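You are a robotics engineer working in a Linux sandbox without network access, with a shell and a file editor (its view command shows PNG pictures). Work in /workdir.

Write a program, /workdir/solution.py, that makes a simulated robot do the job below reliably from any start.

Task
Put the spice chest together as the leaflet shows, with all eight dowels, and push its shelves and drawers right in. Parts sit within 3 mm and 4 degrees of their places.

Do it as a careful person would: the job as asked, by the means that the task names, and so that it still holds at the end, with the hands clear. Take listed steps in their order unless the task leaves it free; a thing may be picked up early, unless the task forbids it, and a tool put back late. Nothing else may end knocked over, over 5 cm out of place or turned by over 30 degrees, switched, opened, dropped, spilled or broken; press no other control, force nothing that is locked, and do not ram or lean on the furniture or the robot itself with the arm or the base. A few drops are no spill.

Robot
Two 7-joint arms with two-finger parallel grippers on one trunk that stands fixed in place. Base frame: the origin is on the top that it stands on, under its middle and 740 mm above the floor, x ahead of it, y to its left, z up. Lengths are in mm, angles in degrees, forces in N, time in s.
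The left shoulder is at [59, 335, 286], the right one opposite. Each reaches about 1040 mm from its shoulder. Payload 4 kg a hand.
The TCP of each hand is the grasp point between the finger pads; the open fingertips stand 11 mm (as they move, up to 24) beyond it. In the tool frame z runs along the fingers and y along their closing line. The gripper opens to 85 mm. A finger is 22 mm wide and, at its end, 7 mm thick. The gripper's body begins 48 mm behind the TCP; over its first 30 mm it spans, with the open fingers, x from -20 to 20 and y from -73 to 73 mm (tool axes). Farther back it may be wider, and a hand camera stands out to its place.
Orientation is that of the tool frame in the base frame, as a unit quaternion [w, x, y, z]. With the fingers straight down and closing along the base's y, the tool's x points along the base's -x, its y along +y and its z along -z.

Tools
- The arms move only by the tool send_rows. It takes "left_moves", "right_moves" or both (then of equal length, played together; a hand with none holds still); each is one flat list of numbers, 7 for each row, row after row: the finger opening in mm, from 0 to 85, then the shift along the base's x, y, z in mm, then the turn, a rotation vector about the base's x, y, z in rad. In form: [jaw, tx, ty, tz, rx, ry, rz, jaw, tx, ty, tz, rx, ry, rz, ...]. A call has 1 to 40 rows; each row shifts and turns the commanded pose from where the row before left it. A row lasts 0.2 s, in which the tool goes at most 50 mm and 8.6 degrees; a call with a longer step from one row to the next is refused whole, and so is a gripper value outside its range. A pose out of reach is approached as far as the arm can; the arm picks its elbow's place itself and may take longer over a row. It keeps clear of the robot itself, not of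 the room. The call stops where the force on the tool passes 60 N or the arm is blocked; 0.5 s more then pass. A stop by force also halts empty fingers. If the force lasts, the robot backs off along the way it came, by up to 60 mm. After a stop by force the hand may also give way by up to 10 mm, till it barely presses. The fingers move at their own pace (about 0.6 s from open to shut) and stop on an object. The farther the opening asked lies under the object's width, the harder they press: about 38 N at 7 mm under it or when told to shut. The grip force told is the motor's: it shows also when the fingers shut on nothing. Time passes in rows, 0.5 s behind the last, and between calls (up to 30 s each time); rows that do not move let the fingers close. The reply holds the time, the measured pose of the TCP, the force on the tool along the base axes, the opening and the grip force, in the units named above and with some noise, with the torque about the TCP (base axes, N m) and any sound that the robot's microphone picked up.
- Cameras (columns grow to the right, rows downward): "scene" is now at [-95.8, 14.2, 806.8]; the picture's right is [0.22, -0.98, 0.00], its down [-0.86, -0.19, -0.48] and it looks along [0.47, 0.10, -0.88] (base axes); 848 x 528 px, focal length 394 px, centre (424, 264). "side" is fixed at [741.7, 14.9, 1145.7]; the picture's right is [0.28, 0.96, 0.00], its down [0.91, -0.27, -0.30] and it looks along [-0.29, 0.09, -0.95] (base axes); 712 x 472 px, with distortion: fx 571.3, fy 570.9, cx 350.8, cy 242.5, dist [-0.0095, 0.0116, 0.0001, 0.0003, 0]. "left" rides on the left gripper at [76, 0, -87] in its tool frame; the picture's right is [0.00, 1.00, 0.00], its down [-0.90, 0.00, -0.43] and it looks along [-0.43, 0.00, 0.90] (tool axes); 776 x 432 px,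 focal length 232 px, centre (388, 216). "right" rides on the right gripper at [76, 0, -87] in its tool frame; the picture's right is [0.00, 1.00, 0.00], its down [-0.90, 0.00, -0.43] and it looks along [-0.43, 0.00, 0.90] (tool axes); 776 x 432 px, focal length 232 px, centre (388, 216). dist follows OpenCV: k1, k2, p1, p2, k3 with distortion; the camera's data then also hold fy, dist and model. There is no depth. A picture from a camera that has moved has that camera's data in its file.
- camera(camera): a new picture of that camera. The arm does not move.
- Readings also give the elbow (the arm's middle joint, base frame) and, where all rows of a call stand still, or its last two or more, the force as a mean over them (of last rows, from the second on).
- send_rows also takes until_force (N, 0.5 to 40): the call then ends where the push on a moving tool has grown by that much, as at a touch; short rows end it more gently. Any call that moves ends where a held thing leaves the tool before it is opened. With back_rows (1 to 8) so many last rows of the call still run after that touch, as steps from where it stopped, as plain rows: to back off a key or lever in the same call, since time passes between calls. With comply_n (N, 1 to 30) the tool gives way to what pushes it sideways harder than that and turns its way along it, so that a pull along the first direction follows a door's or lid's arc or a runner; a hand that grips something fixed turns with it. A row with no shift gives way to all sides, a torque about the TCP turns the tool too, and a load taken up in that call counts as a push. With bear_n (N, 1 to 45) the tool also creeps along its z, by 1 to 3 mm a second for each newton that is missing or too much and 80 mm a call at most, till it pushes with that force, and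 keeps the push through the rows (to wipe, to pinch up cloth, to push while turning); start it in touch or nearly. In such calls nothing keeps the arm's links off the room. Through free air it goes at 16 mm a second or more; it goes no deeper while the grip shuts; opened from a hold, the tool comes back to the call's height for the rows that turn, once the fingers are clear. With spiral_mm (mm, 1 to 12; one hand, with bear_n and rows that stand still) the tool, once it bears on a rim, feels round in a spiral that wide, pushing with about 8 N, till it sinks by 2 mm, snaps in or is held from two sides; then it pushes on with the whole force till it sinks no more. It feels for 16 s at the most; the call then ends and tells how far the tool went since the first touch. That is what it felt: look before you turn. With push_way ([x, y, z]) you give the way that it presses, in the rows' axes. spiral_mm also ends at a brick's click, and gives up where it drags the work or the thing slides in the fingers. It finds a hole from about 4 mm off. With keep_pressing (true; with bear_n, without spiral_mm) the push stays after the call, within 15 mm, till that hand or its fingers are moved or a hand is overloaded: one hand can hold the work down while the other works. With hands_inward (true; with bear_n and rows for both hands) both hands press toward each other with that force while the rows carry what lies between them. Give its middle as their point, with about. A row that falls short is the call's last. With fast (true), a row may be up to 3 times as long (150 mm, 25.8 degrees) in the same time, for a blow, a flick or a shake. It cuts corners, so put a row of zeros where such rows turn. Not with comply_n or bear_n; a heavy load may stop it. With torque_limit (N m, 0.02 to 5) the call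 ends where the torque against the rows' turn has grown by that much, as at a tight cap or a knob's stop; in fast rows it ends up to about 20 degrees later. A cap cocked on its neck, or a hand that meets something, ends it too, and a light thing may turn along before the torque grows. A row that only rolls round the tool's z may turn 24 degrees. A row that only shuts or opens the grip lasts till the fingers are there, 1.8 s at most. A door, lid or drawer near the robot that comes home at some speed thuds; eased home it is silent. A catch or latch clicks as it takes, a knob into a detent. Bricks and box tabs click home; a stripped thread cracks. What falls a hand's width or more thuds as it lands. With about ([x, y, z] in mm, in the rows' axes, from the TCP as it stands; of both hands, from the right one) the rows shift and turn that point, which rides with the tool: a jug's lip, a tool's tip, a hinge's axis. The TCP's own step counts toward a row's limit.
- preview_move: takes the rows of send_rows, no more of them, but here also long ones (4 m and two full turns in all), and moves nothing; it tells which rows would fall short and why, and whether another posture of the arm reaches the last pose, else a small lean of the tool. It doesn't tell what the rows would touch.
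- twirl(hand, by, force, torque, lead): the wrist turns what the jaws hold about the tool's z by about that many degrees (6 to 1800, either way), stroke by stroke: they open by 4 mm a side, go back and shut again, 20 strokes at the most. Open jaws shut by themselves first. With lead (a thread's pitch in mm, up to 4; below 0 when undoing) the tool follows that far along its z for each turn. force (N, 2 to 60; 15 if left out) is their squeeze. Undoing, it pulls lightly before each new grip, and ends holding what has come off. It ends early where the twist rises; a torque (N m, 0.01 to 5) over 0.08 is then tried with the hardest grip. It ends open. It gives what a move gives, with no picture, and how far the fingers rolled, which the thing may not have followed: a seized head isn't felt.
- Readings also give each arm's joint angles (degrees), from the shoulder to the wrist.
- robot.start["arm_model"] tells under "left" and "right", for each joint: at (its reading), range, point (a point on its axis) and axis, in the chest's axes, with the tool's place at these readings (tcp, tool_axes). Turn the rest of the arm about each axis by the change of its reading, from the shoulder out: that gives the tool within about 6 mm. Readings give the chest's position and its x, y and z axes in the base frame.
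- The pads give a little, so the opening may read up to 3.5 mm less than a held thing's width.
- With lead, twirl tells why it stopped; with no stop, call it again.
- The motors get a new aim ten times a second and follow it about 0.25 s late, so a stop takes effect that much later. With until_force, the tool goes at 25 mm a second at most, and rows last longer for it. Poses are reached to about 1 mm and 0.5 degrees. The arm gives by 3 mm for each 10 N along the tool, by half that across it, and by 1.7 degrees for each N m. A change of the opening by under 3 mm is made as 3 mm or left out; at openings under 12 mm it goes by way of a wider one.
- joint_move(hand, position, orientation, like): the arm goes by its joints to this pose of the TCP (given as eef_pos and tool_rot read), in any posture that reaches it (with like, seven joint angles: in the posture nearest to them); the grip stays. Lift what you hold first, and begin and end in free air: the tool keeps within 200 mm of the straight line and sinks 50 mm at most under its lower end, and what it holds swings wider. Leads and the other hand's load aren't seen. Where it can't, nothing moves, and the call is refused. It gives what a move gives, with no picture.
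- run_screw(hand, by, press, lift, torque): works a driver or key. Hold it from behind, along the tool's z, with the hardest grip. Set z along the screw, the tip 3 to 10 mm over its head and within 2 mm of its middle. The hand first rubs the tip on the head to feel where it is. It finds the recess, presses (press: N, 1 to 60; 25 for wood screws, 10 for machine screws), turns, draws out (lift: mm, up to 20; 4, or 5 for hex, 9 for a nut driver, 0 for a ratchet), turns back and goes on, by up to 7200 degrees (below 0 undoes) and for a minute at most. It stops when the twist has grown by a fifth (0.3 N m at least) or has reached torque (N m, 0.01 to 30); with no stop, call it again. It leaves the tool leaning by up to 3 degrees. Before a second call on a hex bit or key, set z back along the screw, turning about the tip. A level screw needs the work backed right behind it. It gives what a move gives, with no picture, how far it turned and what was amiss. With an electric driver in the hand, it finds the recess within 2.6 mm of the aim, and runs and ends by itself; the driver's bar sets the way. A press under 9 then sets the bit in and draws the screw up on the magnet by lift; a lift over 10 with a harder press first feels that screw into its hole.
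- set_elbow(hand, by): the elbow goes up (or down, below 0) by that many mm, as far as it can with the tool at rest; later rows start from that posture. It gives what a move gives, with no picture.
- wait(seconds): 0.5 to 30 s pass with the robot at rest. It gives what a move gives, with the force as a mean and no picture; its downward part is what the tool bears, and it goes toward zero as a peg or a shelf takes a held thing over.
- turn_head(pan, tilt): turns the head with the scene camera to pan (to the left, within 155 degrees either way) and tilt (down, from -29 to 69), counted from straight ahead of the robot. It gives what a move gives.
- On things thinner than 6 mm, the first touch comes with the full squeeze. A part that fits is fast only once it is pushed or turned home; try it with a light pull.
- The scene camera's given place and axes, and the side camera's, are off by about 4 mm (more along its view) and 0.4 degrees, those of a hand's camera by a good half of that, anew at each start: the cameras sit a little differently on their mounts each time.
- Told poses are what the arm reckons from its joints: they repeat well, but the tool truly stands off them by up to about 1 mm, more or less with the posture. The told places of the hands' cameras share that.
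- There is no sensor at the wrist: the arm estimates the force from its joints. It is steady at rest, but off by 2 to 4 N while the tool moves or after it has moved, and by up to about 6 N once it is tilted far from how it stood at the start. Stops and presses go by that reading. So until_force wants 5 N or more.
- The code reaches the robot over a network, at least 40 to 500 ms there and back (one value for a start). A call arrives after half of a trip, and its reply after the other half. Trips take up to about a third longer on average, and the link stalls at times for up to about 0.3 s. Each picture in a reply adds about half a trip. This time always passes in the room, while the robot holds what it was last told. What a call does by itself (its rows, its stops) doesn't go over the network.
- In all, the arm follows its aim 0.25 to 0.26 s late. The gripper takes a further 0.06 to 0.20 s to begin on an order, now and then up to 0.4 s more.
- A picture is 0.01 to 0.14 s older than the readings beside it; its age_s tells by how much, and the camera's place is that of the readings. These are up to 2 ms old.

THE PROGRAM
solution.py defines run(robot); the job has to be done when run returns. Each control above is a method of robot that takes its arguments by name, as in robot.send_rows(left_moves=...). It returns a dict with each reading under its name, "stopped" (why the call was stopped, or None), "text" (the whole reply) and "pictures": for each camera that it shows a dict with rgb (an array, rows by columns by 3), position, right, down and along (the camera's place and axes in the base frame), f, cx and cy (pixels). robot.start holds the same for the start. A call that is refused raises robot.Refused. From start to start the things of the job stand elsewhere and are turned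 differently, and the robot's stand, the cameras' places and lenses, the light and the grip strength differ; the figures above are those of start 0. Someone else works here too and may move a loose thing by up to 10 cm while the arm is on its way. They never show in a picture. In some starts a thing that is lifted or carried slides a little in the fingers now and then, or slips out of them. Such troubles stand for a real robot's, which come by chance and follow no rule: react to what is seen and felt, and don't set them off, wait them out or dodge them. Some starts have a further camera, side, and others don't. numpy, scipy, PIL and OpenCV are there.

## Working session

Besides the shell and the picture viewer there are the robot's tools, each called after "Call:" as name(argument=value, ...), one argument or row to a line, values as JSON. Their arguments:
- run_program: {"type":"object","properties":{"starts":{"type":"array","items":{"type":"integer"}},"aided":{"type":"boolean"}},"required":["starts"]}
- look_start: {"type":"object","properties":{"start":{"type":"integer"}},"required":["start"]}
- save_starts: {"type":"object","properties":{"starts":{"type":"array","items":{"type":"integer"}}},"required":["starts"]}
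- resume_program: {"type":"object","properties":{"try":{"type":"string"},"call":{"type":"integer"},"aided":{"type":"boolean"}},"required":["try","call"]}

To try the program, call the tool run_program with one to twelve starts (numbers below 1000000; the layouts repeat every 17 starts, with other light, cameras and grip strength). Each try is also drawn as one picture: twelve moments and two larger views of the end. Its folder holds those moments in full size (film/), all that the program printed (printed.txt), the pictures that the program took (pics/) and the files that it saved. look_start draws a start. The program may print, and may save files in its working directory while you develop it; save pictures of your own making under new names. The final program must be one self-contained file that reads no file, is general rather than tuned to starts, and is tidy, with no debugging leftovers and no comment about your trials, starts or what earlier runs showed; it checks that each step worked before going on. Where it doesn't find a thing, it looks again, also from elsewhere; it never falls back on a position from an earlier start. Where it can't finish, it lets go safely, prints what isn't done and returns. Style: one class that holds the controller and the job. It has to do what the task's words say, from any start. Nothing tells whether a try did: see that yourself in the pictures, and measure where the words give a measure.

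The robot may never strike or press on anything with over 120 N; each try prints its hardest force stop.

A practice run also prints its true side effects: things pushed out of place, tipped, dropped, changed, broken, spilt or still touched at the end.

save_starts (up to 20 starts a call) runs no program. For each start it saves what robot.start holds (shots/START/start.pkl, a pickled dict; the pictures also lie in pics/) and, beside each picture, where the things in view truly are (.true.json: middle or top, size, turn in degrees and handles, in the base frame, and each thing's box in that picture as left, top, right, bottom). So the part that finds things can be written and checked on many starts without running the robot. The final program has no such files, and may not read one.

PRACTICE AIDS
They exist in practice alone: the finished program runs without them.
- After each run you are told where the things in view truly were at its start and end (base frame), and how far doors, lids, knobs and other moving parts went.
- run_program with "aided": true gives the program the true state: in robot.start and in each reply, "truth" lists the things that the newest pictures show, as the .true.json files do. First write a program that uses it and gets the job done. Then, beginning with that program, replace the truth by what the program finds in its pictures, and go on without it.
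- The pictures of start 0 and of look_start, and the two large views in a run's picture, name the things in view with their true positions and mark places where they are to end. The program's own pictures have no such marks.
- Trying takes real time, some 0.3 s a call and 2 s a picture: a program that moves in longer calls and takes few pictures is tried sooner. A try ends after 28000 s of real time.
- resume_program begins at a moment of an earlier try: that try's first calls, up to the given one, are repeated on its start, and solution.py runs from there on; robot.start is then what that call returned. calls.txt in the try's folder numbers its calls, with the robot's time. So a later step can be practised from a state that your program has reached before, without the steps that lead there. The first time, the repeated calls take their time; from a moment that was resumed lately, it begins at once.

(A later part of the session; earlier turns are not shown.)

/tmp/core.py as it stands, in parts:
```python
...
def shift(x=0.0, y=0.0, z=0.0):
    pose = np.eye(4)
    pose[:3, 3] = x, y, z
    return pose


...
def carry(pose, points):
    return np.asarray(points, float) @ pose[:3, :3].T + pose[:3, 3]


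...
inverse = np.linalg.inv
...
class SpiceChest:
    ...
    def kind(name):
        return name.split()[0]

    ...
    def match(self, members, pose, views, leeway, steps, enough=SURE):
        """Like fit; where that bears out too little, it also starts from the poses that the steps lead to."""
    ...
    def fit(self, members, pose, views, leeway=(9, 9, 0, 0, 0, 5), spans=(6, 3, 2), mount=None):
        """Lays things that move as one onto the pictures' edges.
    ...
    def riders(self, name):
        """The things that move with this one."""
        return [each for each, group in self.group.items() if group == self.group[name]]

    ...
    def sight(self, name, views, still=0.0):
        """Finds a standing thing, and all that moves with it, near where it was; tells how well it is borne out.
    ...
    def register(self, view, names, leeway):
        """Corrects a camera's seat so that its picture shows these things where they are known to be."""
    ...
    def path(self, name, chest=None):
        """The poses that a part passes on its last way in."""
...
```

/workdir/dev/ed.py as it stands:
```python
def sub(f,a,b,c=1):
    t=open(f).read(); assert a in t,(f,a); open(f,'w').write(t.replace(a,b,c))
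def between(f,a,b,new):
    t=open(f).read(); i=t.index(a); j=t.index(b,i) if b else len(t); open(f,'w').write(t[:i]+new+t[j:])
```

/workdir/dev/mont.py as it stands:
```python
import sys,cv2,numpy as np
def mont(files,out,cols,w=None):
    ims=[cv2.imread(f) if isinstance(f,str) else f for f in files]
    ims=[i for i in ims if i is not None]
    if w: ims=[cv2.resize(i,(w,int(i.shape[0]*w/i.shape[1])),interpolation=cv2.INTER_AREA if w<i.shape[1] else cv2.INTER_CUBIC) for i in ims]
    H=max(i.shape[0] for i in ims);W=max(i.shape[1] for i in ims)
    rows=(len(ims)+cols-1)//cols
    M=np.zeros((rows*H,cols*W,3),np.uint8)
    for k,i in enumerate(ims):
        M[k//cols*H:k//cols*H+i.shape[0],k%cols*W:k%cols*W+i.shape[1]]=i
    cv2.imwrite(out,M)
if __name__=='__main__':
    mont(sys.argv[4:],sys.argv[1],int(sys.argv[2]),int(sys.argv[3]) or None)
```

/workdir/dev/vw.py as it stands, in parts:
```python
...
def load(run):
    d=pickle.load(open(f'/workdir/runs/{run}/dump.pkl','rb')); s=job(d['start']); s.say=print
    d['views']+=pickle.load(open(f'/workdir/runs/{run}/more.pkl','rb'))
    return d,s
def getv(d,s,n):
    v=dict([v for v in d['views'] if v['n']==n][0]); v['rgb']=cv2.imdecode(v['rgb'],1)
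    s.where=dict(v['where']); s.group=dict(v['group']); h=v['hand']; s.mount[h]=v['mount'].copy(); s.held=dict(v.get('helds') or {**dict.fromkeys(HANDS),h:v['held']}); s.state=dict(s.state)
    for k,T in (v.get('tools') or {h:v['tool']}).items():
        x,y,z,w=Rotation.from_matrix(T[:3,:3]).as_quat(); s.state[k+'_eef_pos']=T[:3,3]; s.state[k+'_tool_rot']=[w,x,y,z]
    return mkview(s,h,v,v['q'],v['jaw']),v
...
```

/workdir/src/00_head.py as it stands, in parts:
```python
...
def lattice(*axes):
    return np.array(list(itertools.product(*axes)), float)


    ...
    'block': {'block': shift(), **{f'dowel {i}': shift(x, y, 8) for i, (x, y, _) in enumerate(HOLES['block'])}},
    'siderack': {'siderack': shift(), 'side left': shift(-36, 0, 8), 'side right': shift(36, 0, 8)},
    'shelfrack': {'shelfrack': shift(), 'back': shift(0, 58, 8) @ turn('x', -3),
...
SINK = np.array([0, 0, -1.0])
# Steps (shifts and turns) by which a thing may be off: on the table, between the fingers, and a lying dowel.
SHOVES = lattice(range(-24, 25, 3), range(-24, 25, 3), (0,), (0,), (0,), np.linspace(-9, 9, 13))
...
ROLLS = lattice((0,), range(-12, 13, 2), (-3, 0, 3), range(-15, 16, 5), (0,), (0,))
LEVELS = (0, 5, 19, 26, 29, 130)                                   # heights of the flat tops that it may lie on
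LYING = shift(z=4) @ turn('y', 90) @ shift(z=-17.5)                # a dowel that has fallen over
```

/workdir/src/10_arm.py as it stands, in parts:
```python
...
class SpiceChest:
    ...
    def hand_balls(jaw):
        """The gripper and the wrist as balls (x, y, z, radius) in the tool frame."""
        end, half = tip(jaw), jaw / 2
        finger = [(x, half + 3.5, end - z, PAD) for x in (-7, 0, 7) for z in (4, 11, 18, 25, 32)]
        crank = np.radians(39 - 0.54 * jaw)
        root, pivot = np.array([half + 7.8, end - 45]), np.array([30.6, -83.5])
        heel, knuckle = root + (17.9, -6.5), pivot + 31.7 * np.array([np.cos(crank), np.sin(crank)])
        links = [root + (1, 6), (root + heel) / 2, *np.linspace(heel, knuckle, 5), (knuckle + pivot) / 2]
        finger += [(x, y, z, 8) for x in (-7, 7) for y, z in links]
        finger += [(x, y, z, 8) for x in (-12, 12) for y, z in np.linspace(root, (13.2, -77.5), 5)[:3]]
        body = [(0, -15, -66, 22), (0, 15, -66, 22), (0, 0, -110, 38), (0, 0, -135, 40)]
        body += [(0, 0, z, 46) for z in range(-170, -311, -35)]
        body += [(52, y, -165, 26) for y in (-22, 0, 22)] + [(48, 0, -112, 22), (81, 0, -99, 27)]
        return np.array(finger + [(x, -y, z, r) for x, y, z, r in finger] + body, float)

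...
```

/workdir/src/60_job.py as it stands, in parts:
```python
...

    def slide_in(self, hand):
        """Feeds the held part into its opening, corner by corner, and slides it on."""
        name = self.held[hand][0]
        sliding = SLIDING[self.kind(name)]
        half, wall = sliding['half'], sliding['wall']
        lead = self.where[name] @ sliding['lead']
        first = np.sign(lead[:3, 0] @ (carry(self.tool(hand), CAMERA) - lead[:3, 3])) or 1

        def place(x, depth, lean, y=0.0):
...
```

```bash
cd /workdir && for d in runs/028_* runs/032_* runs/027_start6[0156]; do echo "== $d"; grep -E "corners|slid  |slid \[" $d/log.txt | tr -s ' ' | sed -E 's/[0-9]+@[0-9]+ //' | cut -c1-130 | paste - - | head -4; done; grep -n -B12 -A22 "push shelf 1" runs/028_start62/log.txt | cut -c1-170
```

```text
== runs/028_start57
corners [11.14 10.69] lag 1.0 [ 0.65 -0.47 -10.91 -0.11 -0.18 -0.17] [ 0.4 -0.6 -0.1]	slid [-1.06 -0.3 2.74 -0.05 -0.2 -0.19] [-0.1 1.5 3.2]
corners [11.77 11.27] lag 0.5 [ 2.54 11.25 1.04 0.44 0.53 -0.22] [-0.4 -2.8 1.9]	slid [-1.61 -1.1 -0.12 0.17 0.1 -0.08] [-0.9 -2.5 3.3]
corners [ 9.84 11.4 ] lag 0.5 [ 1.93 10.44 0.15 0.07 0.01 0.67] [-3.8 -1.2 2.6]	slid [-1.69 -0.59 0.1 0.17 0.1 -0.02] [-2.5 -2.6 1.5]
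corners [11.84 12.14] lag 0.4 [ 1.52 11.91 0.01 -0.14 -0.1 0.14] [-1.5 0.1 -1.9]	slid [-0.43 0.07 -0.06 -0.09 -0.11 -0.05] [-2.1 -0.7 -1.3]
== runs/028_start62
corners [11.22 11.67] lag 0.8 [ 0.3 -0.79 -11.44 -0.15 0.22 0.2 ] [-0.1 -1.5 0.6]	slid [-0.03 0.54 1.44 -0.07 -0.05 0.22] [-2.2 -1. 2.6]
corners [11.53 10.03] lag 1.9 [ 1.17 10.72 -0.35 -0.02 0.2 -0.64] [-0.2 0. 1.4]	slid [-1.59 -1.68 0.28 -0.1 0.23 -0.18] [-0.7 -1.6 1.9]
corners [12.13 13.02] lag 2.3 [-0.11 12.67 0.74 0.15 -0.5 0.38] [ 0.4 -0.5 2.8]	slid [-1.09 -1.58 0.69 0.32 0.01 -0.06] [-0.1 0.4 2.7]
== runs/028_start63
corners [10.31 10.7 ] lag 0.3 [ -0.08 1.13 -10.5 -0.05 0.18 -0.27] [0.6 0.3 0.7]	slid [-0.26 0.38 0.64 -0.33 0.27 0.15] [ 1.3 -0.4 1.1]
corners [15.16 12.03] lag 0.5 [-8.95 10.28 -0.54 0.29 -0.03 -1.35] [ 0. -1.3 0.9]	slid [ 0.75 0.33 -0.4 0.13 -0.1 0.05] [ 1.2 -1.1 1.9]
corners [12.57 11.8 ] lag -0.2 [-5.69 10.99 0.82 0.49 0.2 -0.33] [ 0.2 -0.9 1.4]	slid [ 0.86 1.09 0.35 0.27 0.17 -0.11] [-0.8 -2.1 3.2]
corners [10.35 11.13] lag 0.6 [-5.94 8.99 -0.14 0.05 0.11 0.37] [-0.2 -1.1 -2.5]	slid [ 0.76 0.69 -0.37 -0.11 0.17 0.26] [ 0.1 -1.4 -2.2]
== runs/028_start64
corners [10.58 9.65] lag 0.6 [ 0.4 0.21 -10.12 -0.24 -0.41 0.03] [0.1 1.3 0.9]	slid [-0.84 1.15 1.62 -0.15 -0.03 0.08] [0. 0.1 2.7]
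corners [11.33 11.29] lag 1.3 [ 0.28 11.32 -0.23 0.01 -0.33 -0.02] [ 1.4 -0.2 -1.1]	slid [-0.45 -1.47 -0.45 0.01 0.01 0.02] [ 0.8 -0.5 -1.1]
corners [11.27 11.31] lag 1.1 [-0.8 11.27 0.18 0.04 -0.78 0.02] [ 1. -0.2 -0.1]	slid [-0.34 -1.27 -0.2 -0.06 -0.21 0. ] [ 1. -1.5 0.4]
corners [12.69 11.87] lag 0.4 [-0.54 12.27 0.97 0.45 0.13 -0.39] [-1.1 -1.1 -2.5]	slid [ 0.14 -0.52 0.15 -0.03 0.09 -0.01] [-0.2 -3. -1. ]
== runs/028_start66
corners [11.14 10.41] lag 1.5 [ 1.39 -0.76 -10.78 -0.07 -0.34 -0.04] [-0.5 0. 0.4]	slid [ 0.11 -0.83 1.45 0.15 -0.07 -0.06] [-0.2 0.2 2. ]
corners [13.01 11.65] lag 0.4 [-2.54 12.07 1.42 0.39 0.67 -0.59] [ 0.8 -5. 1.2]	slid [ 1.11 -0.55 0.13 0.24 0.23 0.13] [ 1. -6.4 2.4]
corners [14.29 12.79] lag -0.3 [-0.3 13.77 0.14 0.11 -0.11 -0.64] [-0.4 -4.3 -0.6]	slid [ 1.16 1.17 -0.06 0.01 -0.24 -0.17] [ 1.1 -4.5 -2.8]
corners [13.32 12.88] lag 0.9 [-2.65 12.83 0.67 -0.06 0.18 -0.21] [ 0.4 -1.4 -2.1]	slid [ 1.15 -0.84 0.33 -0.01 -0.05 -0.01] [ 0.2 -1.8 -1.1]
== runs/028_start67
corners [12.26 10.51] lag 1.0 [ 0.51 -0.77 -11.38 0.04 -0.77 -0.14] [ 0. -1.4 0.8]	slid [-0.39 0.17 2.89 0.2 0.08 0.07] [1.6 0.4 4.1]
corners [5.26 8.17] lag 2.1 [ 1.7 6.52 0.04 0.13 -0.06 1.25] [2.3 2.7 2.4]	corners [11.1 11.79] lag 3.6 [ 2.31 11.22 0.48 -0.02 0.13 0.3 ] [ 1.9 -0.5 2. ]
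corners [ 5.47 10.73] lag 3.9 [3.27 7.61 0.14 0.44 0.34 2.27] [0.2 2.1 1.8]	corners [12.12 11.88] lag 4.3 [ 2.06 11.83 0.2 0.61 0.43 -0.11] [ 0.7 0.9 -0.1]
corners [11.35 11.56] lag 0.2 [ 3.6 10.95 0.55 0.54 0.26 0.09] [ 3.1 -2.3 1.9]	slid [-1.86 0.03 0.37 0.15 0.14 -0.16] [ 2.4 -0.8 2.2]
== runs/032_start62
corners [11.73 11.61] lag -0.6 [ 0.14 -0.31 -11.67 0.03 -0.04 -0.19] [-2.2 -2.5 1.1]	slid [ 0.17 -0.57 1.91 0.13 0.03 0.01] [-1.6 -2.9 5.1]
TRIAL amp 0.9 twist shy 2.5 rise 0.5 z0 [1. 2.] | corners [12.9 12.3] lag 0.7 | true x -1.1 depth 13.0 z [0. 2.] moved 0 [0, 0]	TRIAL amp 0.9 twist shy 2.5 rise -0.5 z0 [1. 1.] | corners [12.5 12.9] lag 0.3 | true x -1.4 depth 13.0 z [0. 1.] moved 0 [0, 0]
TRIAL amp 0.9 twist shy 2.5 rise 1.5 z0 [2. 3.] | corners [15.2 13.3] lag -0.1 | true x -3.0 depth 13.0 z [0. 3.] moved 0 [1, 179]	TRIAL amp 0.9 twist shy 2.5 rise -1.5 z0 [-1. 0.] | corners [12.9 12.2] lag 0.3 | true x -2.3 depth 13.0 z [0. 0.] moved 0 [0, 0]
TRIAL amp 0.9 twist shy 2.5 rise 2.5 z0 [4. 5.] | corners [-2. 9.1] lag 3.0 | true x 2.8 depth 5.1 z [4. 4.] moved 5 [0, 177]	TRIAL amp 1.8 lift shy 2 rise 0.5 z0 [0. 1.] | corners [11.8 11.4] lag 0.9 | true x -1.5 depth 11.9 z [0. 2.] moved 0 [0, 0]
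== runs/032_start67
corners [12.15 11.9 ] lag 0.1 [ 0.07 0.2 -12.03 0.02 -0.11 0.17] [ 0.1 -1. 0.1]	slid [ 0.01 -0.63 2.13 -0.02 0.04 -0.05] [ 0.5 -0.9 4.8]
TRIAL amp 0.9 twist shy 2.5 rise 0.5 z0 [-1. 1.] | corners [12.6 11.2] lag 0.3 | true x -0.5 depth 13.2 z [-1. 0.] moved 0 [0, 0]	TRIAL amp 0.9 twist shy 2.5 rise -0.5 z0 [-2. -1.] | corners [12.1 12.1] lag 0.2 | true x -0.8 depth 13.2 z [-1. 0.] moved 0 [0, 0
TRIAL amp 0.9 twist shy 2.5 rise 1.5 z0 [0. 1.] | corners [11. 11.3] lag 0.0 | true x -1.0 depth 12.0 z [0. 0.] moved 0 [0, 0]	TRIAL amp 0.9 twist shy 2.5 rise -1.5 z0 [-2. -2.] | corners [ 0.4 -1.5] lag 3.5 | true x -1.4 depth 1.0 z [-3. -1.] moved 9 [0, 0
TRIAL amp 0.9 twist shy 2.5 rise 2.5 z0 [1. 2.] | corners [-0.6 -0.8] lag 2.7 | true x -1.2 depth 0.1 z [2. 4.] moved 11 [0, 0]	TRIAL amp 1.8 lift shy 2 rise 0.5 z0 [0. 1.] | corners [12.1 12. ] lag 0.5 | true x -0.2 depth 12.4 z [-1. 0.] moved 0 [0, 0]
== runs/027_start60
corners [-68.52 -0.5 9.87 64.46 -0. 11.76] lag [-0.58 0.42 0.75 -0.37 0.14 0.02] [ 1.6 2.4 -1.7]	slid [-0.53 -0.55 4.93 0.34 -0.03 -0.09] [-2.5 0.4 4.9]
corners [-67.17 0.13 13.37 65.82 0.31 12.59] lag [-1.33 -0.7 0.27 -0.1 -0.04 0. ] [ 1. -1. -4.2]	slid [-1.07 -1.09 -0.28 0.14 0.02 -0.18] [ 1.9 -1.5 -2.5]
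corners [-67.18 0.28 12.34 65.82 -0.19 12.22] lag [-1.03 -1.05 -0.41 0.19 -0.13 0. ] [ 0.9 -1.9 -3.5]	slid [-1.38 -1.17 -0.35 0.03 -0.17 0. ] [ 1.8 -1. -3.5]
corners [-60.9 0.37 13.08 60.1 0.15 12.78] lag [-0.74 -0.2 -0.39 0.1 0.18 -0.01] [ 1. 0.2 -1.2]	slid [-0.1 -0.46 -0.33 0.1 0.18 -0.01] [ 0.5 -2. -0.6]
== runs/027_start61
corners [-64.95 0.48 10.95 68.05 0.74 9.64] lag [ 0.4 0.47 1.59 -0.16 -0.2 0.06] [ 2.2 -0.3 -2.2]	slid [-0.02 0.61 2.59 -0.11 -0.3 0.05] [ 2. -0.3 0.3]
corners [-67.74 0.24 10.72 65.25 -0.39 12.02] lag [-0.69 -1.3 -0.47 0.25 -0.09 -0.02] [ 3. -2.2 -3.9]	slid [-0.94 -1.41 -0.02 0.33 -0.08 -0.01] [ 3.7 -2. -4.3]
corners [-67.5 0.09 12.42 65.5 -0.11 12.89] lag [-0.99 -1.01 -0.34 0.16 0.14 0.06] [ 2.5 -4.6 -3.1]	slid [-0.89 -1.27 -0.19 0. 0.14 0.06] [ 1.8 -2.3 -4.4]
corners [-60.1 -1.68 10.65 60.9 -1.74 10.67] lag [-0.41 -1.22 -0.05 -0.15 -0.22 0.01] [ 1.9 -2.1 -2.3]	slid [-0.57 -1.22 0.4 -0.04 -0.26 -0. ] [ 1.7 -1.1 -3.7]
== runs/027_start65
corners [-64.53 0.45 13.66 68.47 1.48 13.89] lag [-0.67 0.36 1.44 -0.12 0.16 0.27] [-0.8 -0.7 -1.5]	slid [-0.11 0.53 1.37 0.26 -0.32 0.02] [0.6 1.4 1.7]
corners [-65.31 0.34 10.88 67.68 -0.38 12.8 ] lag [ 1.31 -0.16 -0.01 0.19 0.01 0.19] [ 2.2 -1.3 -0.1]	slid [ 0.82 -0.1 -0.13 0.19 0.01 0.19] [ 1.2 -2.3 -0.9]
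corners [-65.57 0.04 13.05 67.42 -0.04 11.45] lag [ 0.37 0.63 -0.7 0.08 -0.2 0.14] [-0.7 -1.6 -0.9]	slid [ 0.14 1. -0.02 0.08 -0.2 0.14] [ 0.8 -1. -0.3]
corners [-60.45 -0.62 12.46 60.55 -0.54 11.82] lag [ 0.43 -0.5 -0.32 -0.04 0.15 -0.02] [-1.8 -1.6 -0.3]	slid [ 0.86 -0.2 -0.14 -0.04 0.15 -0.02] [-0.6 -2.1 -0.7]
== runs/027_start66
corners [-66.97 0.14 11.24 66.03 -0.49 11.87] lag [ 0.43 0.06 0.59 -0.03 -0.04 0.24] [ 0.2 -0.3 -0.3]	slid [ 0.42 -0.63 1.53 0.1 -0.14 0.24] [-1.4 -0.2 3.3]
corners [-64.9 0.33 12.88 68.09 0.69 12.19] lag [ 1.34 -0.12 -0.32 -0.01 0.23 0.03] [ 0.4 -5.4 -2. ]	slid [ 0.9 0.11 -0.45 -0.02 0.07 0.03] [-0.2 -3.8 -0.4]
corners [-63.87 0.09 11.05 69.13 -0.22 12.14] lag [ 1.73 -0.02 -0.15 0.01 -0.16 -0.04] [ 2. -3. -0.7]	slid [ 1.74 -0.23 -0.58 0.01 -0.16 -0.04] [-0.6 -4.7 -1.3]
corners [-59.96 -0.28 11.47 61.03 0.13 12.2 ] lag [ 1.29 -0.26 0.31 -0.18 0.02 0.15] [ 1. -2.3 -1.9]	slid [ 1.38 -0.41 0.18 -0.17 -0. 0.31] [ 1. -0.7 -2.2]
213-384@563    HELD off shelf 1 [-0.8  0.3  3.7] yaw 0 tilt 1
214-385@563    sight plinth right 0.74 229 [ 0.02  1.27  0.3  -0.5 ]
215-386@563    register scene 0.93 478 [-0.75  0.12  0.2  -0.02 -0.04  0.  ]
216-386@563    register watcher 0.95 293 [-0.2   1.05  0.35 -0.03  0.    0.06]
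217-386@563    grip q 0.93 184 [-0.99 -0.17  0.45  0.2   0.56 -0.02]
218-393@579    HELD off shelf 1 [-0.3  1.   3.1] yaw 0 tilt 1
219-394@579    sight plinth right 0.70 256 [0.56 0.32 0.52 0.71]
220-395@579    register scene 0.87 476 [ 0.6  -1.69 -1.4  -0.01  0.01 -0.03]
221-395@579    register watcher 0.79 262 [-2.34 -0.89  4.71 -0.05 -0.03 -0.02]
222-395@579    grip q 0.81 155 [ 1.25 -0.21  3.5   0.16 -0.86 -0.34]
223-395@579    corners [12.13 13.02] lag 2.3 [-0.11 12.67  0.74  0.15 -0.5   0.38] [ 0.4 -0.5  2.8]
224-396@582    slid [-1.09 -1.58  0.69  0.32  0.01 -0.06] [-0.1  0.4  2.7]
225:398@584 push shelf 1 right cost 0.8 [ 0.    0.93 -0.37] [1. 0. 0.]
226-404@592    sight plinth right 0.67 289 [ 0.72  0.94  0.6  -0.31]
227-404@592    sight plinth scene 0.75 577 [-0.74 -1.16  0.29 -0.22]
228-404@592    sight plinth right 0.68 289 [0.02 0.03 0.58 0.06]
229-404@592    register scene 0.74 577 [-0.39 -0.21  0.91 -0.03 -0.04  0.01]
230-404@592    refine shelf 1 0.86 122 [-1.07 -2.66  0.05 -0.12  0.81 -0.32]
231-406@597    pushed [ 0.48  0.03  0.32 -0.15  0.   -0.04] [-0.5  0.9  1.9]
232-409@598    sight plinth right 0.46 297 [-0.18  1.12  0.72  0.35]
233-409@598    sight plinth scene 0.81 525 [ 0.1   0.08  0.03 -0.04]
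234-409@598    sight plinth right 0.46 297 [-0.18  1.12  0.72  0.35]
235-409@598    refine shelf 1 0.44 69 [-0.03 13.23  0.05 -0.24  0.02 -0.04]
236-409@598    out seen -0.0 felt -2.1
237-409@598    truth [('plinth', [495, -249, 13], -7, 0, [0.0, 26.0]), (' shelf', [494, -254, 74], 173, 180, [70.0, 78.0]), (' shelf', [485, -312, 103], -4, 20, [75.0, 13
238-409@598 MARK the shelf 1
239-410@598    seek ['block'] [0.97 0.72 0.68 0.59]
240-410@598    review block 0.58 101 merit 0.72
241-410@598    seek ['stand'] [1.09 1.05 1.18 0.97]
242-410@598    review stand 0.53 206 merit 1.18
243-410@598 take dowel 6 right cost 9.1 8
244-413@605    sight dowel 6 right 0.99 198 [ 1.75 -1.25 -0.12  1.04]
245-413@605    refine dowel 6 1.00 20 [ 0.16 -0.19 -0.08  0.06 -0.06 -0.  ]
246-415@608    sight dowel 6 right 0.97 142 [-0.23 -0.02  0.28 -0.07]
247-415@608    refine dowel 6 0.95 19 [-0.01 -0.14 -0.14  0.03 -0.03  0.  ]
```

```bash
cd /workdir && cat dev/vw.py | head -40; sed -n 1,30p dev/off.py; grep TRIAL runs/032_start6*/log.txt | cut -c1-170 | tr -s ' ' | sed 's/runs.032_start//; s/.log.txt//'
```

```text
"""vw.py run n [n...] : overlay of known things on the snaps with these call numbers (state after the snap = next snap's where if -a)"""
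import sys; sys.path.insert(0,'/workdir/dev')
from off import *
def load(run):
    d=pickle.load(open(f'/workdir/runs/{run}/dump.pkl','rb')); s=job(d['start']); s.say=print
    d['views']+=pickle.load(open(f'/workdir/runs/{run}/more.pkl','rb'))
    return d,s
def getv(d,s,n):
    v=dict([v for v in d['views'] if v['n']==n][0]); v['rgb']=cv2.imdecode(v['rgb'],1)
    s.where=dict(v['where']); s.group=dict(v['group']); h=v['hand']; s.mount[h]=v['mount'].copy(); s.held=dict(v.get('helds') or {**dict.fromkeys(HANDS),h:v['held']}); s.state=dict(s.state)
    for k,T in (v.get('tools') or {h:v['tool']}).items():
        x,y,z,w=Rotation.from_matrix(T[:3,:3]).as_quat(); s.state[k+'_eef_pos']=T[:3,3]; s.state[k+'_tool_rot']=[w,x,y,z]
    return mkview(s,h,v,v['q'],v['jaw']),v
if __name__=='__main__':
    d,s=load(sys.argv[1]); ims=[]
    for n in sys.argv[2:]:
        raw=n.endswith('r'); V,v=getv(d,s,int(n.rstrip('r')))
        names=s.riders('plinth')+[x[0] for x in s.held.values() if x]
        ims.append(overlay(s,V,{} if raw else {k:s.where[k] for k in names},2,not raw))
    cv2.imwrite('/tmp/m.png',np.vstack(ims))
import sys,glob,pickle,types,numpy as np,cv2,time,json
np.set_printoptions(precision=2,suppress=True,linewidth=220)
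sys.path.insert(0,'/workdir/dev')
from mont import mont
SRC=''.join(open(f).read() for f in sorted(glob.glob('/workdir/src/*.py')))
open('/tmp/core.py','w').write(SRC); sys.path.insert(0,'/tmp')
import core
from core import *
def job(start): return SpiceChest(types.SimpleNamespace(start=start))
def mkview(s,h,pic,q,jaw=None):
    s.state=dict(s.state)
    for k in HANDS: s.state[k+'_joint angles']=q[k]
    if isinstance(jaw,dict): s.state.update({k+'_opening':j for k,j in jaw.items()})
    elif jaw is not None: s.state[h+'_opening']=jaw
    return s.view(h,pic)
def survey(f):
    d=pickle.load(open(f,'rb')); s=job(d['start'])
    return s,[mkview(s,v['hand'],v,v['q']) for v in d['views']],d['start'].get('truth')
def overlay(s,v,poses,zoom=2,mask=True,crop=None):
    im=cv2.resize(np.clip(v['rgb'],0,255).astype(np.uint8)[:,:,::-1],None,fx=zoom,fy=zoom,interpolation=cv2.INTER_CUBIC)
    if mask:
        cs,_=cv2.findContours(cv2.resize(v['clear'],None,fx=zoom,fy=zoom,interpolation=0),cv2.RETR_LIST,cv2.CHAIN_APPROX_SIMPLE); cv2.drawContours(im,cs,-1,(255,0,255),1)
    al={**s.where,**poses}; sol=s.solids([n for n in al if s.kind(n)!='dowel'],al); P=[]
    for n,T in poses.items():
        o=s.outlines[s.kind(n)].copy(); o[:,:3]=carry(T,o[:,:3]); o[:,3:12]=(o[:,3:12].reshape(-1,3)@T[:3,:3].T).reshape(-1,9)
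        e=s.edges(v,o,sol,2)
        if e:
            for p in s.project(v,o[e['index'],:3]): cv2.circle(im,(int((p[0]*zoom-.5)*8),int((p[1]*zoom-.5)*8)),8,(255,255,0),-1,cv2.LINE_AA,3); P.append(p*zoom)
    if crop and P:
        a=np.maximum(np.min(P,0)-crop,0).astype(int); b=(np.max(P,0)+crop).astype(int); im=im[a[1]:b[1],a[0]:b[0]]
62:451@617 TRIAL amp 0.9 twist shy 2.5 rise 0.5 z0 [1. 2.] | corners [12.9 12.3] lag 0.7 | true x -1.1 depth 13.0 z [0. 2.] moved 0 [0, 0]
62:468@638 TRIAL amp 0.9 twist shy 2.5 rise -0.5 z0 [1. 1.] | corners [12.5 12.9] lag 0.3 | true x -1.4 depth 13.0 z [0. 1.] moved 0 [0, 0]
62:483@657 TRIAL amp 0.9 twist shy 2.5 rise 1.5 z0 [2. 3.] | corners [15.2 13.3] lag -0.1 | true x -3.0 depth 13.0 z [0. 3.] moved 0 [1, 179]
62:497@674 TRIAL amp 0.9 twist shy 2.5 rise -1.5 z0 [-1. 0.] | corners [12.9 12.2] lag 0.3 | true x -2.3 depth 13.0 z [0. 0.] moved 0 [0, 0]
62:511@692 TRIAL amp 0.9 twist shy 2.5 rise 2.5 z0 [4. 5.] | corners [-2. 9.1] lag 3.0 | true x 2.8 depth 5.1 z [4. 4.] moved 5 [0, 177]
62:531@716 TRIAL amp 1.8 lift shy 2 rise 0.5 z0 [0. 1.] | corners [11.8 11.4] lag 0.9 | true x -1.5 depth 11.9 z [0. 2.] moved 0 [0, 0]
62:546@735 TRIAL amp 1.8 lift shy 2 rise -0.5 z0 [0. 1.] | corners [12.9 13.6] lag 0.9 | true x -0.7 depth 13.8 z [0. 1.] moved 0 [0, 0]
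62:562@754 TRIAL amp 1.8 lift shy 2 rise 1.5 z0 [3. 3.] | corners [10.7 11.8] lag 0.3 | true x -0.8 depth 12.8 z [1. 4.] moved 0 [0, 178]
62:579@775 TRIAL amp 1.8 lift shy 2 rise -1.5 z0 [-2. 0.] | corners [12.7 12.7] lag 0.3 | true x -1.3 depth 13.8 z [0. 0.] moved 0 [0, 0]
62:597@797 TRIAL amp 1.8 lift shy 2 rise 2.5 z0 [3. 3.] | corners [-0.3 -1.4] lag 2.8 | true x -2.3 depth -0.5 z [3. 4.] moved 11 [0, 0]
62:612@816 TRIAL amp 1.8 lift shy 2 rise 3.5 z0 [4. 5.] | corners [-0.3 -1.2] lag 2.9 | true x -2.6 depth 0.5 z [6. 6.] moved 10 [0, 0]
62:671@901 TRIAL amp 0.9 twist shy 2.5 rise 0.5 z0 [0. 1.] | corners [11.6 12.7] lag -0.2 | true x -1.6 depth 12.3 z [0. 1.] moved 0 [0, 0]
62:686@920 TRIAL amp 0.9 twist shy 2.5 rise -0.5 z0 [0. 1.] | corners [14.2 14.2] lag -0.8 | true x -0.3 depth 14.8 z [0. 1.] moved 0 [0, 0]
62:702@940 TRIAL amp 0.9 twist shy 2.5 rise 1.5 z0 [2. 2.] | corners [14. 15.2] lag -0.2 | true x 0.0 depth 14.8 z [0. 2.] moved 0 [0, 0]
62:718@961 TRIAL amp 0.9 twist shy 2.5 rise -1.5 z0 [-2. -1.] | corners [13.9 13.3] lag 0.3 | true x -1.3 depth 13.5 z [-1. 0.] moved 0 [0, 0]
62:735@984 TRIAL amp 0.9 twist shy 2.5 rise 2.5 z0 [3. 4.] | corners [12.3 10.2] lag 0.1 | true x -2.9 depth 11.4 z [1. 3.] moved 2 [0, 179]
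62:752@1005 TRIAL amp 1.8 lift shy 2 rise 0.5 z0 [1. 1.] | corners [12.9 13.2] lag -0.6 | true x -1.7 depth 12.8 z [0. 1.] moved 0 [0, 0]
62:769@1026 TRIAL amp 1.8 lift shy 2 rise -0.5 z0 [0. 1.] | corners [12.4 13.4] lag -0.2 | true x -0.7 depth 13.1 z [0. 1.] moved 0 [0, 0]
62:786@1047 TRIAL amp 1.8 lift shy 2 rise 1.5 z0 [2. 3.] | corners [13.4 14.6] lag -0.2 | true x -2.1 depth 13.8 z [0. 2.] moved 0 [0, 0]
62:802@1067 TRIAL amp 1.8 lift shy 2 rise -1.5 z0 [-2. -1.] | corners [13. 12.7] lag -0.8 | true x -1.1 depth 13.1 z [0. 0.] moved 0 [0, 0]
62:818@1087 TRIAL amp 1.8 lift shy 2 rise 2.5 z0 [2. 3.] | corners [11.3 12.2] lag -0.6 | true x -1.5 depth 12.8 z [1. 3.] moved 0 [0, 179]
62:838@1111 TRIAL amp 1.8 lift shy 2 rise 3.5 z0 [4. 5.] | corners [10.6 9.6] lag -0.4 | true x -1.2 depth 11.1 z [2. 3.] moved 1 [1, 179]
67:355@484 TRIAL amp 0.9 twist shy 2.5 rise 0.5 z0 [-1. 1.] | corners [12.6 11.2] lag 0.3 | true x -0.5 depth 13.2 z [-1. 0.] moved 0 [0, 0]
67:372@503 TRIAL amp 0.9 twist shy 2.5 rise -0.5 z0 [-2. -1.] | corners [12.1 12.1] lag 0.2 | true x -0.8 depth 13.2 z [-1. 0.] moved 0 [0, 0]
67:389@522 TRIAL amp 0.9 twist shy 2.5 rise 1.5 z0 [0. 1.] | corners [11. 11.3] lag 0.0 | true x -1.0 depth 12.0 z [0. 0.] moved 0 [0, 0]
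67:409@543 TRIAL amp 0.9 twist shy 2.5 rise -1.5 z0 [-2. -2.] | corners [ 0.4 -1.5] lag 3.5 | true x -1.4 depth 1.0 z [-3. -1.] moved 9 [0, 0]
67:426@562 TRIAL amp 0.9 twist shy 2.5 rise 2.5 z0 [1. 2.] | corners [-0.6 -0.8] lag 2.7 | true x -1.2 depth 0.1 z [2. 4.] moved 11 [0, 0]
67:440@578 TRIAL amp 1.8 lift shy 2 rise 0.5 z0 [0. 1.] | corners [12.1 12. ] lag 0.5 | true x -0.2 depth 12.4 z [-1. 0.] moved 0 [0, 0]
67:455@596 TRIAL amp 1.8 lift shy 2 rise -0.5 z0 [-1. 0.] | corners [12.2 11.1] lag 0.2 | true x -0.7 depth 12.4 z [-1. 0.] moved 0 [0, 0]
67:473@616 TRIAL amp 1.8 lift shy 2 rise 1.5 z0 [0. 2.] | corners [11.3 12.7] lag 0.1 | true x 0.2 depth 12.4 z [0. 1.] moved 0 [0, 0]
67:487@633 TRIAL amp 1.8 lift shy 2 rise -1.5 z0 [-2. -1.] | corners [11.9 11.4] lag -0.2 | true x -1.7 depth 13.3 z [-1. 0.] moved 0 [0, 0]
67:507@654 TRIAL amp 1.8 lift shy 2 rise 2.5 z0 [2. 3.] | corners [11.4 12.3] lag 0.2 | true x -1.0 depth 13.3 z [1. 2.] moved 0 [0, 0]
67:524@673 TRIAL amp 1.8 lift shy 2 rise 3.5 z0 [3. 3.] | corners [-1.7 6.7] lag 1.2 | true x 6.6 depth 6.6 z [2. 5.] moved 5 [1, 175]
67:582@748 TRIAL amp 0.9 twist shy 2.5 rise 0.5 z0 [-1. 0.] | corners [12.8 13.2] lag -0.6 | true x -0.9 depth 13.4 z [-1. 0.] moved 0 [0, 0]
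67:599@767 TRIAL amp 0.9 twist shy 2.5 rise -0.5 z0 [-1. -1.] | corners [12. 12.7] lag 0.4 | true x -1.6 depth 12.2 z [-2. 0.] moved 0 [0, 0]
67:613@784 TRIAL amp 0.9 twist shy 2.5 rise 1.5 z0 [0. 1.] | corners [12.4 12.4] lag -0.2 | true x -0.6 depth 13.4 z [1. 1.] moved 0 [0, 0]
67:628@802 TRIAL amp 0.9 twist shy 2.5 rise -1.5 z0 [-3. -2.] | corners [11.1 9. ] lag 0.4 | true x -3.1 depth 12.2 z [-3. 0.] moved 0 [0, 178]
67:645@823 TRIAL amp 0.9 twist shy 2.5 rise 2.5 z0 [1. 2.] | corners [11.9 11.5] lag 0.3 | true x -0.6 depth 11.4 z [1. 1.] moved 0 [0, 0]
67:664@844 TRIAL amp 1.8 lift shy 2 rise 0.5 z0 [-1. -1.] | corners [12.3 11.9] lag 0.1 | true x -0.8 depth 12.4 z [0. 0.] moved 0 [0, 0]
67:681@862 TRIAL amp 1.8 lift shy 2 rise -0.5 z0 [-1. -1.] | corners [11.9 12.9] lag -0.4 | true x -0.7 depth 12.4 z [-2. 0.] moved 0 [0, 0]
67:699@882 TRIAL amp 1.8 lift shy 2 rise 1.5 z0 [0. 1.] | corners [12.1 11.4] lag 0.1 | true x -0.8 depth 12.4 z [0. 1.] moved 0 [0, 0]
67:713@898 TRIAL amp 1.8 lift shy 2 rise -1.5 z0 [-3. -2.] | corners [12.5 13.1] lag -0.0 | true x -1.0 depth 13.4 z [-2. 0.] moved 0 [0, 0]
67:730@918 TRIAL amp 1.8 lift shy 2 rise 2.5 z0 [1. 3.] | corners [11. 12.4] lag -0.2 | true x -1.3 depth 12.2 z [1. 2.] moved 0 [1, 0]
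67:747@936 TRIAL amp 1.8 lift shy 2 rise 3.5 z0 [2. 3.] | corners [10. 8.2] lag -0.6 | true x -1.2 depth 11.4 z [2. 3.] moved 1 [1, 179]
```

```bash
cd /workdir && cat > dev/splay.py <<'EOF'
import sys,re; sys.path.insert(0,'/workdir/dev')
from vw import *
for run in sys.argv[1:]:
    d,s=load(run); s.say=lambda *a:0
    for l in open(f'/workdir/runs/{run}/log.txt'):
        if 'TRIAL' not in l and 'corners' not in l: continue
        n=int(l.split('@')[0]); V=[v for v in d['views'] if v['n']<=n][-3:]
        nxt=[v for v in d['views'] if v['n']>n]
        if V[1]['hand']!='scene': V=V[1:]
        views=[getv(d,s,v['n'])[0] for v in V]
        if len(views)==3: s.mount['watcher']=s.mount[views[2]['source']].copy(); views[2]['source']='watcher'
        q=s.sight('plinth',views[:1])
        for v in views[1:]: s.register(v,s.riders('plinth'),(2,2,2,.1,.1,.1))
        out=[]
        for lee in ((0.5,0.3,0.3,0,3,1.5),):
            F=[s.fit({k:shift()},s.where[k],views,lee) for k in ('side left','side right')]
            P=[carry(inverse(s.where['plinth'])@f[0],[(0,-60,148),(0,-60,100),(0,-60,48)])[:,0] for f in F]
            out+=[(P[1]-P[0]-140).round(1),[round(f[1],2) for f in F]]
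        T=[t for t in V[0]['truth'] if 'side' in t['name'] and 'rack' not in t['name']]
        tr=np.linalg.norm(np.subtract(T[0]['centre'],T[1]['centre']))-140 if len(T)==2 else np.nan
        print(n,len(views),'q %.2f'%q,*out,'true mid %.1f'%tr,[t['tilt'] for t in T],re.sub(r'.*true','',l.strip())[:44])
EOF
python3 dev/splay.py 032_start62 032_start67
```

```text
415 3 q 0.80 [0.3 0.3 0.4] [0.86, 0.91] true mid -0.2 [0, 180] 415@557    corners [11.73 11.61] lag -0.6 [ 
451 3 q 0.77 [0.2 0.3 0.3] [0.89, 0.86] true mid 0.8 [0, 180]  x -1.1 depth 13.0 z [0. 2.] moved 0 [0, 0]
468 3 q 0.77 [0.4 0.5 0.6] [0.92, 0.84] true mid 0.8 [0, 180]  x -1.4 depth 13.0 z [0. 1.] moved 0 [0, 0]
483 3 q 0.70 [1.9 1.4 1. ] [0.83, 0.75] true mid 1.1 [1, 179]  x -3.0 depth 13.0 z [0. 3.] moved 0 [1, 179
497 3 q 0.77 [1.1 1.2 1.3] [0.9, 0.83] true mid 0.8 [0, 180]  x -2.3 depth 13.0 z [0. 0.] moved 0 [0, 0]
511 3 q 0.70 [2.7 2.6 2.5] [0.88, 0.42] true mid 3.3 [0, 177]  x 2.8 depth 5.1 z [4. 4.] moved 5 [0, 177]
531 3 q 0.71 [0.7 0.7 0.7] [0.83, 0.81] true mid 0.4 [0, 180]  x -1.5 depth 11.9 z [0. 2.] moved 0 [0, 0]
546 3 q 0.76 [0.5 0.5 0.5] [0.9, 0.79] true mid 0.4 [0, 180]  x -0.7 depth 13.8 z [0. 1.] moved 0 [0, 0]
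562 3 q 0.60 [4.1 2.7 1.1] [0.89, 0.79] true mid 1.4 [0, 178]  x -0.8 depth 12.8 z [1. 4.] moved 0 [0, 178
579 3 q 0.76 [0.9 0.8 0.8] [0.82, 0.78] true mid 0.4 [0, 180]  x -1.3 depth 13.8 z [0. 0.] moved 0 [0, 0]
597 3 q 0.75 [0.5 0.5 0.5] [0.84, 0.82] true mid 0.4 [0, 180]  x -2.3 depth -0.5 z [3. 4.] moved 11 [0, 0]
612 3 q 0.78 [0.4 0.4 0.4] [0.82, 0.82] true mid -0.3 [0, 180]  x -2.6 depth 0.5 z [6. 6.] moved 10 [0, 0]
630 3 q 0.71 [0.7 0.6 0.6] [0.85, 0.81] true mid 0.7 [0, 180] 630@837    corners [12.85 12.27] lag 0.4 [-4
671 3 q 0.77 [0.4 0.3 0.2] [0.87, 0.83] true mid 0.7 [0, 180]  x -1.6 depth 12.3 z [0. 1.] moved 0 [0, 0]
686 3 q 0.72 [0.7 0.6 0.5] [0.87, 0.86] true mid -0.3 [0, 180]  x -0.3 depth 14.8 z [0. 1.] moved 0 [0, 0]
702 3 q 0.73 [ 0.4  0.2 -0.1] [0.88, 0.87] true mid 0.7 [0, 180]  x 0.0 depth 14.8 z [0. 2.] moved 0 [0, 0]
718 3 q 0.75 [0.7 0.6 0.5] [0.87, 0.86] true mid 0.7 [0, 180]  x -1.3 depth 13.5 z [-1.  0.] moved 0 [0, 0
735 3 q 0.71 [0.4 0.2 0. ] [0.84, 0.83] true mid 1.2 [1, 179]  x -2.9 depth 11.4 z [1. 3.] moved 2 [0, 179
752 3 q 0.71 [0.4 0.3 0.2] [0.86, 0.86] true mid 0.2 [0, 180]  x -1.7 depth 12.8 z [0. 1.] moved 0 [0, 0]
769 3 q 0.72 [0.4 0.3 0.3] [0.85, 0.87] true mid 0.2 [0, 180]  x -0.7 depth 13.1 z [0. 1.] moved 0 [0, 0]
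786 3 q 0.69 [0.4 0.3 0.2] [0.86, 0.88] true mid 1.2 [0, 180]  x -2.1 depth 13.8 z [0. 2.] moved 0 [0, 0]
802 3 q 0.77 [0.5 0.5 0.5] [0.85, 0.85] true mid -0.1 [0, 180]  x -1.1 depth 13.1 z [0. 0.] moved 0 [0, 0]
818 3 q 0.68 [0.6 0.4 0.2] [0.86, 0.87] true mid 0.2 [1, 179]  x -1.5 depth 12.8 z [1. 3.] moved 0 [0, 179
838 3 q 0.71 [0.6 0.4 0.3] [0.85, 0.85] true mid 0.7 [1, 179]  x -1.2 depth 11.1 z [2. 3.] moved 1 [1, 179
857 3 q 0.74 [0. 0. 0.] [0.87, 0.87] true mid 0.7 [0, 180] 857@1134    corners [12.16 13.07] lag -0.9 [
316 3 q 0.95 [-0.  -0.1 -0.1] [0.9, 0.92] true mid -0.8 [0, 180] 316@430    corners [12.15 11.9 ] lag 0.1 [  
355 3 q 0.80 [0.2 0.2 0.1] [0.94, 0.74] true mid -0.8 [0, 180]  x -0.5 depth 13.2 z [-1.  0.] moved 0 [0, 0
372 3 q 0.81 [0.5 0.5 0.4] [0.95, 0.77] true mid 0.2 [0, 180]  x -0.8 depth 13.2 z [-1.  0.] moved 0 [0, 0
389 3 q 0.83 [-0.  -0.2 -0.3] [0.95, 0.82] true mid -0.8 [0, 180]  x -1.0 depth 12.0 z [0. 0.] moved 0 [0, 0]
409 3 q 0.82 [-0.3 -0.3 -0.2] [0.94, 0.78] true mid 1.0 [0, 180]  x -1.4 depth 1.0 z [-3. -1.] moved 9 [0, 0]
426 3 q 0.81 [-0.4 -0.4 -0.3] [0.92, 0.77] true mid 0.9 [0, 180]  x -1.2 depth 0.1 z [2. 4.] moved 11 [0, 0]
440 3 q 0.83 [-0.2 -0.2 -0.2] [0.94, 0.77] true mid -0.1 [0, 180]  x -0.2 depth 12.4 z [-1.  0.] moved 0 [0, 0
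455 3 q 0.80 [ 0.1  0.  -0.1] [0.94, 0.75] true mid -0.2 [0, 180]  x -0.7 depth 12.4 z [-1.  0.] moved 0 [0, 0
473 3 q 0.79 [-0.2 -0.3 -0.4] [0.9, 0.67] true mid -0.1 [0, 180]  x 0.2 depth 12.4 z [0. 1.] moved 0 [0, 0]
487 3 q 0.77 [0.3 0.1 0. ] [0.93, 0.72] true mid -0.1 [0, 180]  x -1.7 depth 13.3 z [-1.  0.] moved 0 [0, 0
507 3 q 0.82 [-0.2 -0.1 -0.1] [0.91, 0.76] true mid -0.1 [0, 180]  x -1.0 depth 13.3 z [1. 2.] moved 0 [0, 0]
524 2 q 0.37 [1.6 1.4 1.3] [0.57, 0.31] true mid 4.4 [1, 175]  x 6.6 depth 6.6 z [2. 5.] moved 5 [1, 175]
540 3 q 0.83 [ 0. -0. -0.] [0.93, 0.74] true mid 0.2 [0, 180] 540@691    corners [12.46 11.28] lag 0.0 [ 2
582 3 q 0.79 [0. 0. 0.] [0.93, 0.86] true mid 0.2 [0, 180]  x -0.9 depth 13.4 z [-1.  0.] moved 0 [0, 0
599 3 q 0.80 [0.3 0.2 0.1] [0.91, 0.89] true mid 0.2 [0, 180]  x -1.6 depth 12.2 z [-2.  0.] moved 0 [0, 0
613 3 q 0.80 [-0.2 -0.2 -0.2] [0.93, 0.88] true mid 0.2 [0, 180]  x -0.6 depth 13.4 z [1. 1.] moved 0 [0, 0]
628 3 q 0.64 [1.4 1.2 1. ] [0.92, 0.38] true mid 2.2 [0, 178]  x -3.1 depth 12.2 z [-3.  0.] moved 0 [0, 1
645 3 q 0.74 [1.3 0.8 0.3] [0.9, 0.88] true mid 0.2 [0, 180]  x -0.6 depth 11.4 z [1. 1.] moved 0 [0, 0]
664 3 q 0.79 [ 0.1  0.1 -0. ] [0.94, 0.84] true mid 0.2 [0, 180]  x -0.8 depth 12.4 z [0. 0.] moved 0 [0, 0]
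681 3 q 0.81 [0.1 0.1 0. ] [0.93, 0.86] true mid 0.2 [0, 180]  x -0.7 depth 12.4 z [-2.  0.] moved 0 [0, 0
699 3 q 0.76 [0.2 0.1 0. ] [0.93, 0.85] true mid 0.2 [0, 180]  x -0.8 depth 12.4 z [0. 1.] moved 0 [0, 0]
713 3 q 0.78 [0.3 0.2 0.1] [0.92, 0.85] true mid 0.2 [0, 180]  x -1.0 depth 13.4 z [-2.  0.] moved 0 [0, 0
730 3 q 0.75 [0.3 0.2 0.1] [0.9, 0.87] true mid 0.2 [0, 180]  x -1.3 depth 12.2 z [1. 2.] moved 0 [1, 0]
747 3 q 0.68 [0.7 0.6 0.4] [0.9, 0.91] true mid 1.1 [1, 179]  x -1.2 depth 11.4 z [2. 3.] moved 1 [1, 179
766 3 q 0.81 [-0.3 -0.2 -0.1] [0.93, 0.86] true mid 0.1 [0, 180] 766@958    corners [11.99 12.41] lag -0.2 [ 
```

```bash
cd /workdir && python3 - <<'EOF'
import sys; sys.path.insert(0,'dev')
from ed import *
sub('src/10_arm.py',"""        return np.array(finger + [(x, -y""","""        body += [(-40, 0, z, 21) for z in (-95, -111)]
        return np.array(finger + [(x, -y""")
sub('src/60_job.py','''    def slide_in(self, hand):''','''    def splay(self, views):
        """By how much the pictures show the sides' tops farther apart than they should be."""
        tops = [carry(self.match({name: shift()}, self.where[name], views, (0.5, 0.3, 0.3, 0, 3, 0.7), LEANS)[0],
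                      (0, -30, 148)) for name in ('side left', 'side right')]
        return np.linalg.norm(tops[0] - tops[1]) - 140

    def slide_in(self, hand):''')
sub('src/00_head.py','''LEVELS = ''','''LEANS = lattice((0,), (0,), (0,), (0,), np.linspace(-6, 6, 25), (0,))
LEVELS = ''')
sub('src/00_head.py','''on the table, between the fingers, and a lying dowel.''','''on the table, in the fingers, a lying dowel, a side.''')
EOF
cat > dev/splay.py <<'EOF'
import sys,re; sys.path.insert(0,'/workdir/dev')
from vw import *
for run in sys.argv[1:]:
    d,s=load(run); s.say=lambda *a:0; A=d['views']; out=[]
    ends={int(l.split('@')[0]) for l in open(f'/workdir/runs/{run}/log.txt') if 'TRIAL' in l or 'corners' in l}
    for i,v in enumerate(A[:-2]):
        if not(v['held'] and s.kind(v['held'][0]) in('back','shelf') and A[i+1]['hand']=='scene'): continue
        V=A[i:i+3]
        if V[2]['hand'] in (V[0]['hand'],'scene'): V=V[:2]
        views=[getv(d,s,v['n'])[0] for v in V]
        if len(views)==3: s.mount['watcher']=s.mount[views[2]['source']].copy(); views[2]['source']='watcher'
        q=s.sight('plinth',views[:1])
        for w in views[1:]: s.register(w,s.riders('plinth'),(2,2,2,.1,.1,.1))
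        T=[t for t in V[0]['truth'] if 'side' in t['name'] and 'rack' not in t['name']]
        tl=[min(t['tilt'],180-t['tilt']) for t in T]
        out.append('%s%.1f%s'%('*' if any(V[-1]['n']+k in ends for k in (0,1)) else '',s.splay(views),tl if any(tl) else ''))
    print(run,' '.join(out))
EOF
python3 dev/splay.py 032_start62 032_start67
```

```text
032_start62 0.2 0.0 *0.2 0.1 0.0 *0.1 0.2 0.2 *0.2 0.2 0.2 *1.3[1, 1] 0.1 0.1 *0.6 0.7 0.7 *8.5[0, 3] 0.2 0.3 *0.4 0.5 0.4 *0.3 0.4 0.3 *4.1[0, 2] 0.4 0.3 *0.5 0.5 0.2 *0.3 0.4 0.4 *0.3 0.4 0.2 *0.4 0.2 0.1 *0.3 0.4 0.3 *0.5 0.4 0.3 *0.3 0.4 0.3 *0.4 0.6 0.5 *0.3[1, 1] 0.3 0.0 *0.3 0.5 0.3 *0.2 0.2 0.2 *0.3 0.3 0.1 *0.3 0.5 0.3 *0.4[1, 1] 0.5 0.3 *0.4[1, 1] 0.1 -0.0 *0.0
032_start67 0.0 0.1 *0.1 -0.3 -0.3 *0.1 0.1 0.1 *0.2 0.0 0.1 *0.0 -0.1 -0.1 *-0.2 -0.3 -0.2 *-0.3 -0.1 -0.2 *-0.1 0.1 0.0 *0.1 0.0 -0.0 *-0.0 -0.2 -0.1 *0.1 0.2 0.3 *-0.1 -0.1 -0.1 *0.6[1, 5] -0.4 -0.3 *0.1 0.2 0.1 *0.1 0.0 -0.0 *0.4 -0.0 0.0 *-0.1 0.0 -0.0 *7.2[0, 2] 6.0[0, 2] 4.9[0, 2] *0.9 0.1 0.1 *0.1 0.1 0.0 *0.1 0.0 0.0 *0.3 -0.0 -0.0 *0.3 0.1 0.1 *0.3 -0.1 -0.1 *0.4[1, 1] -0.1 -0.1 *-0.1
```

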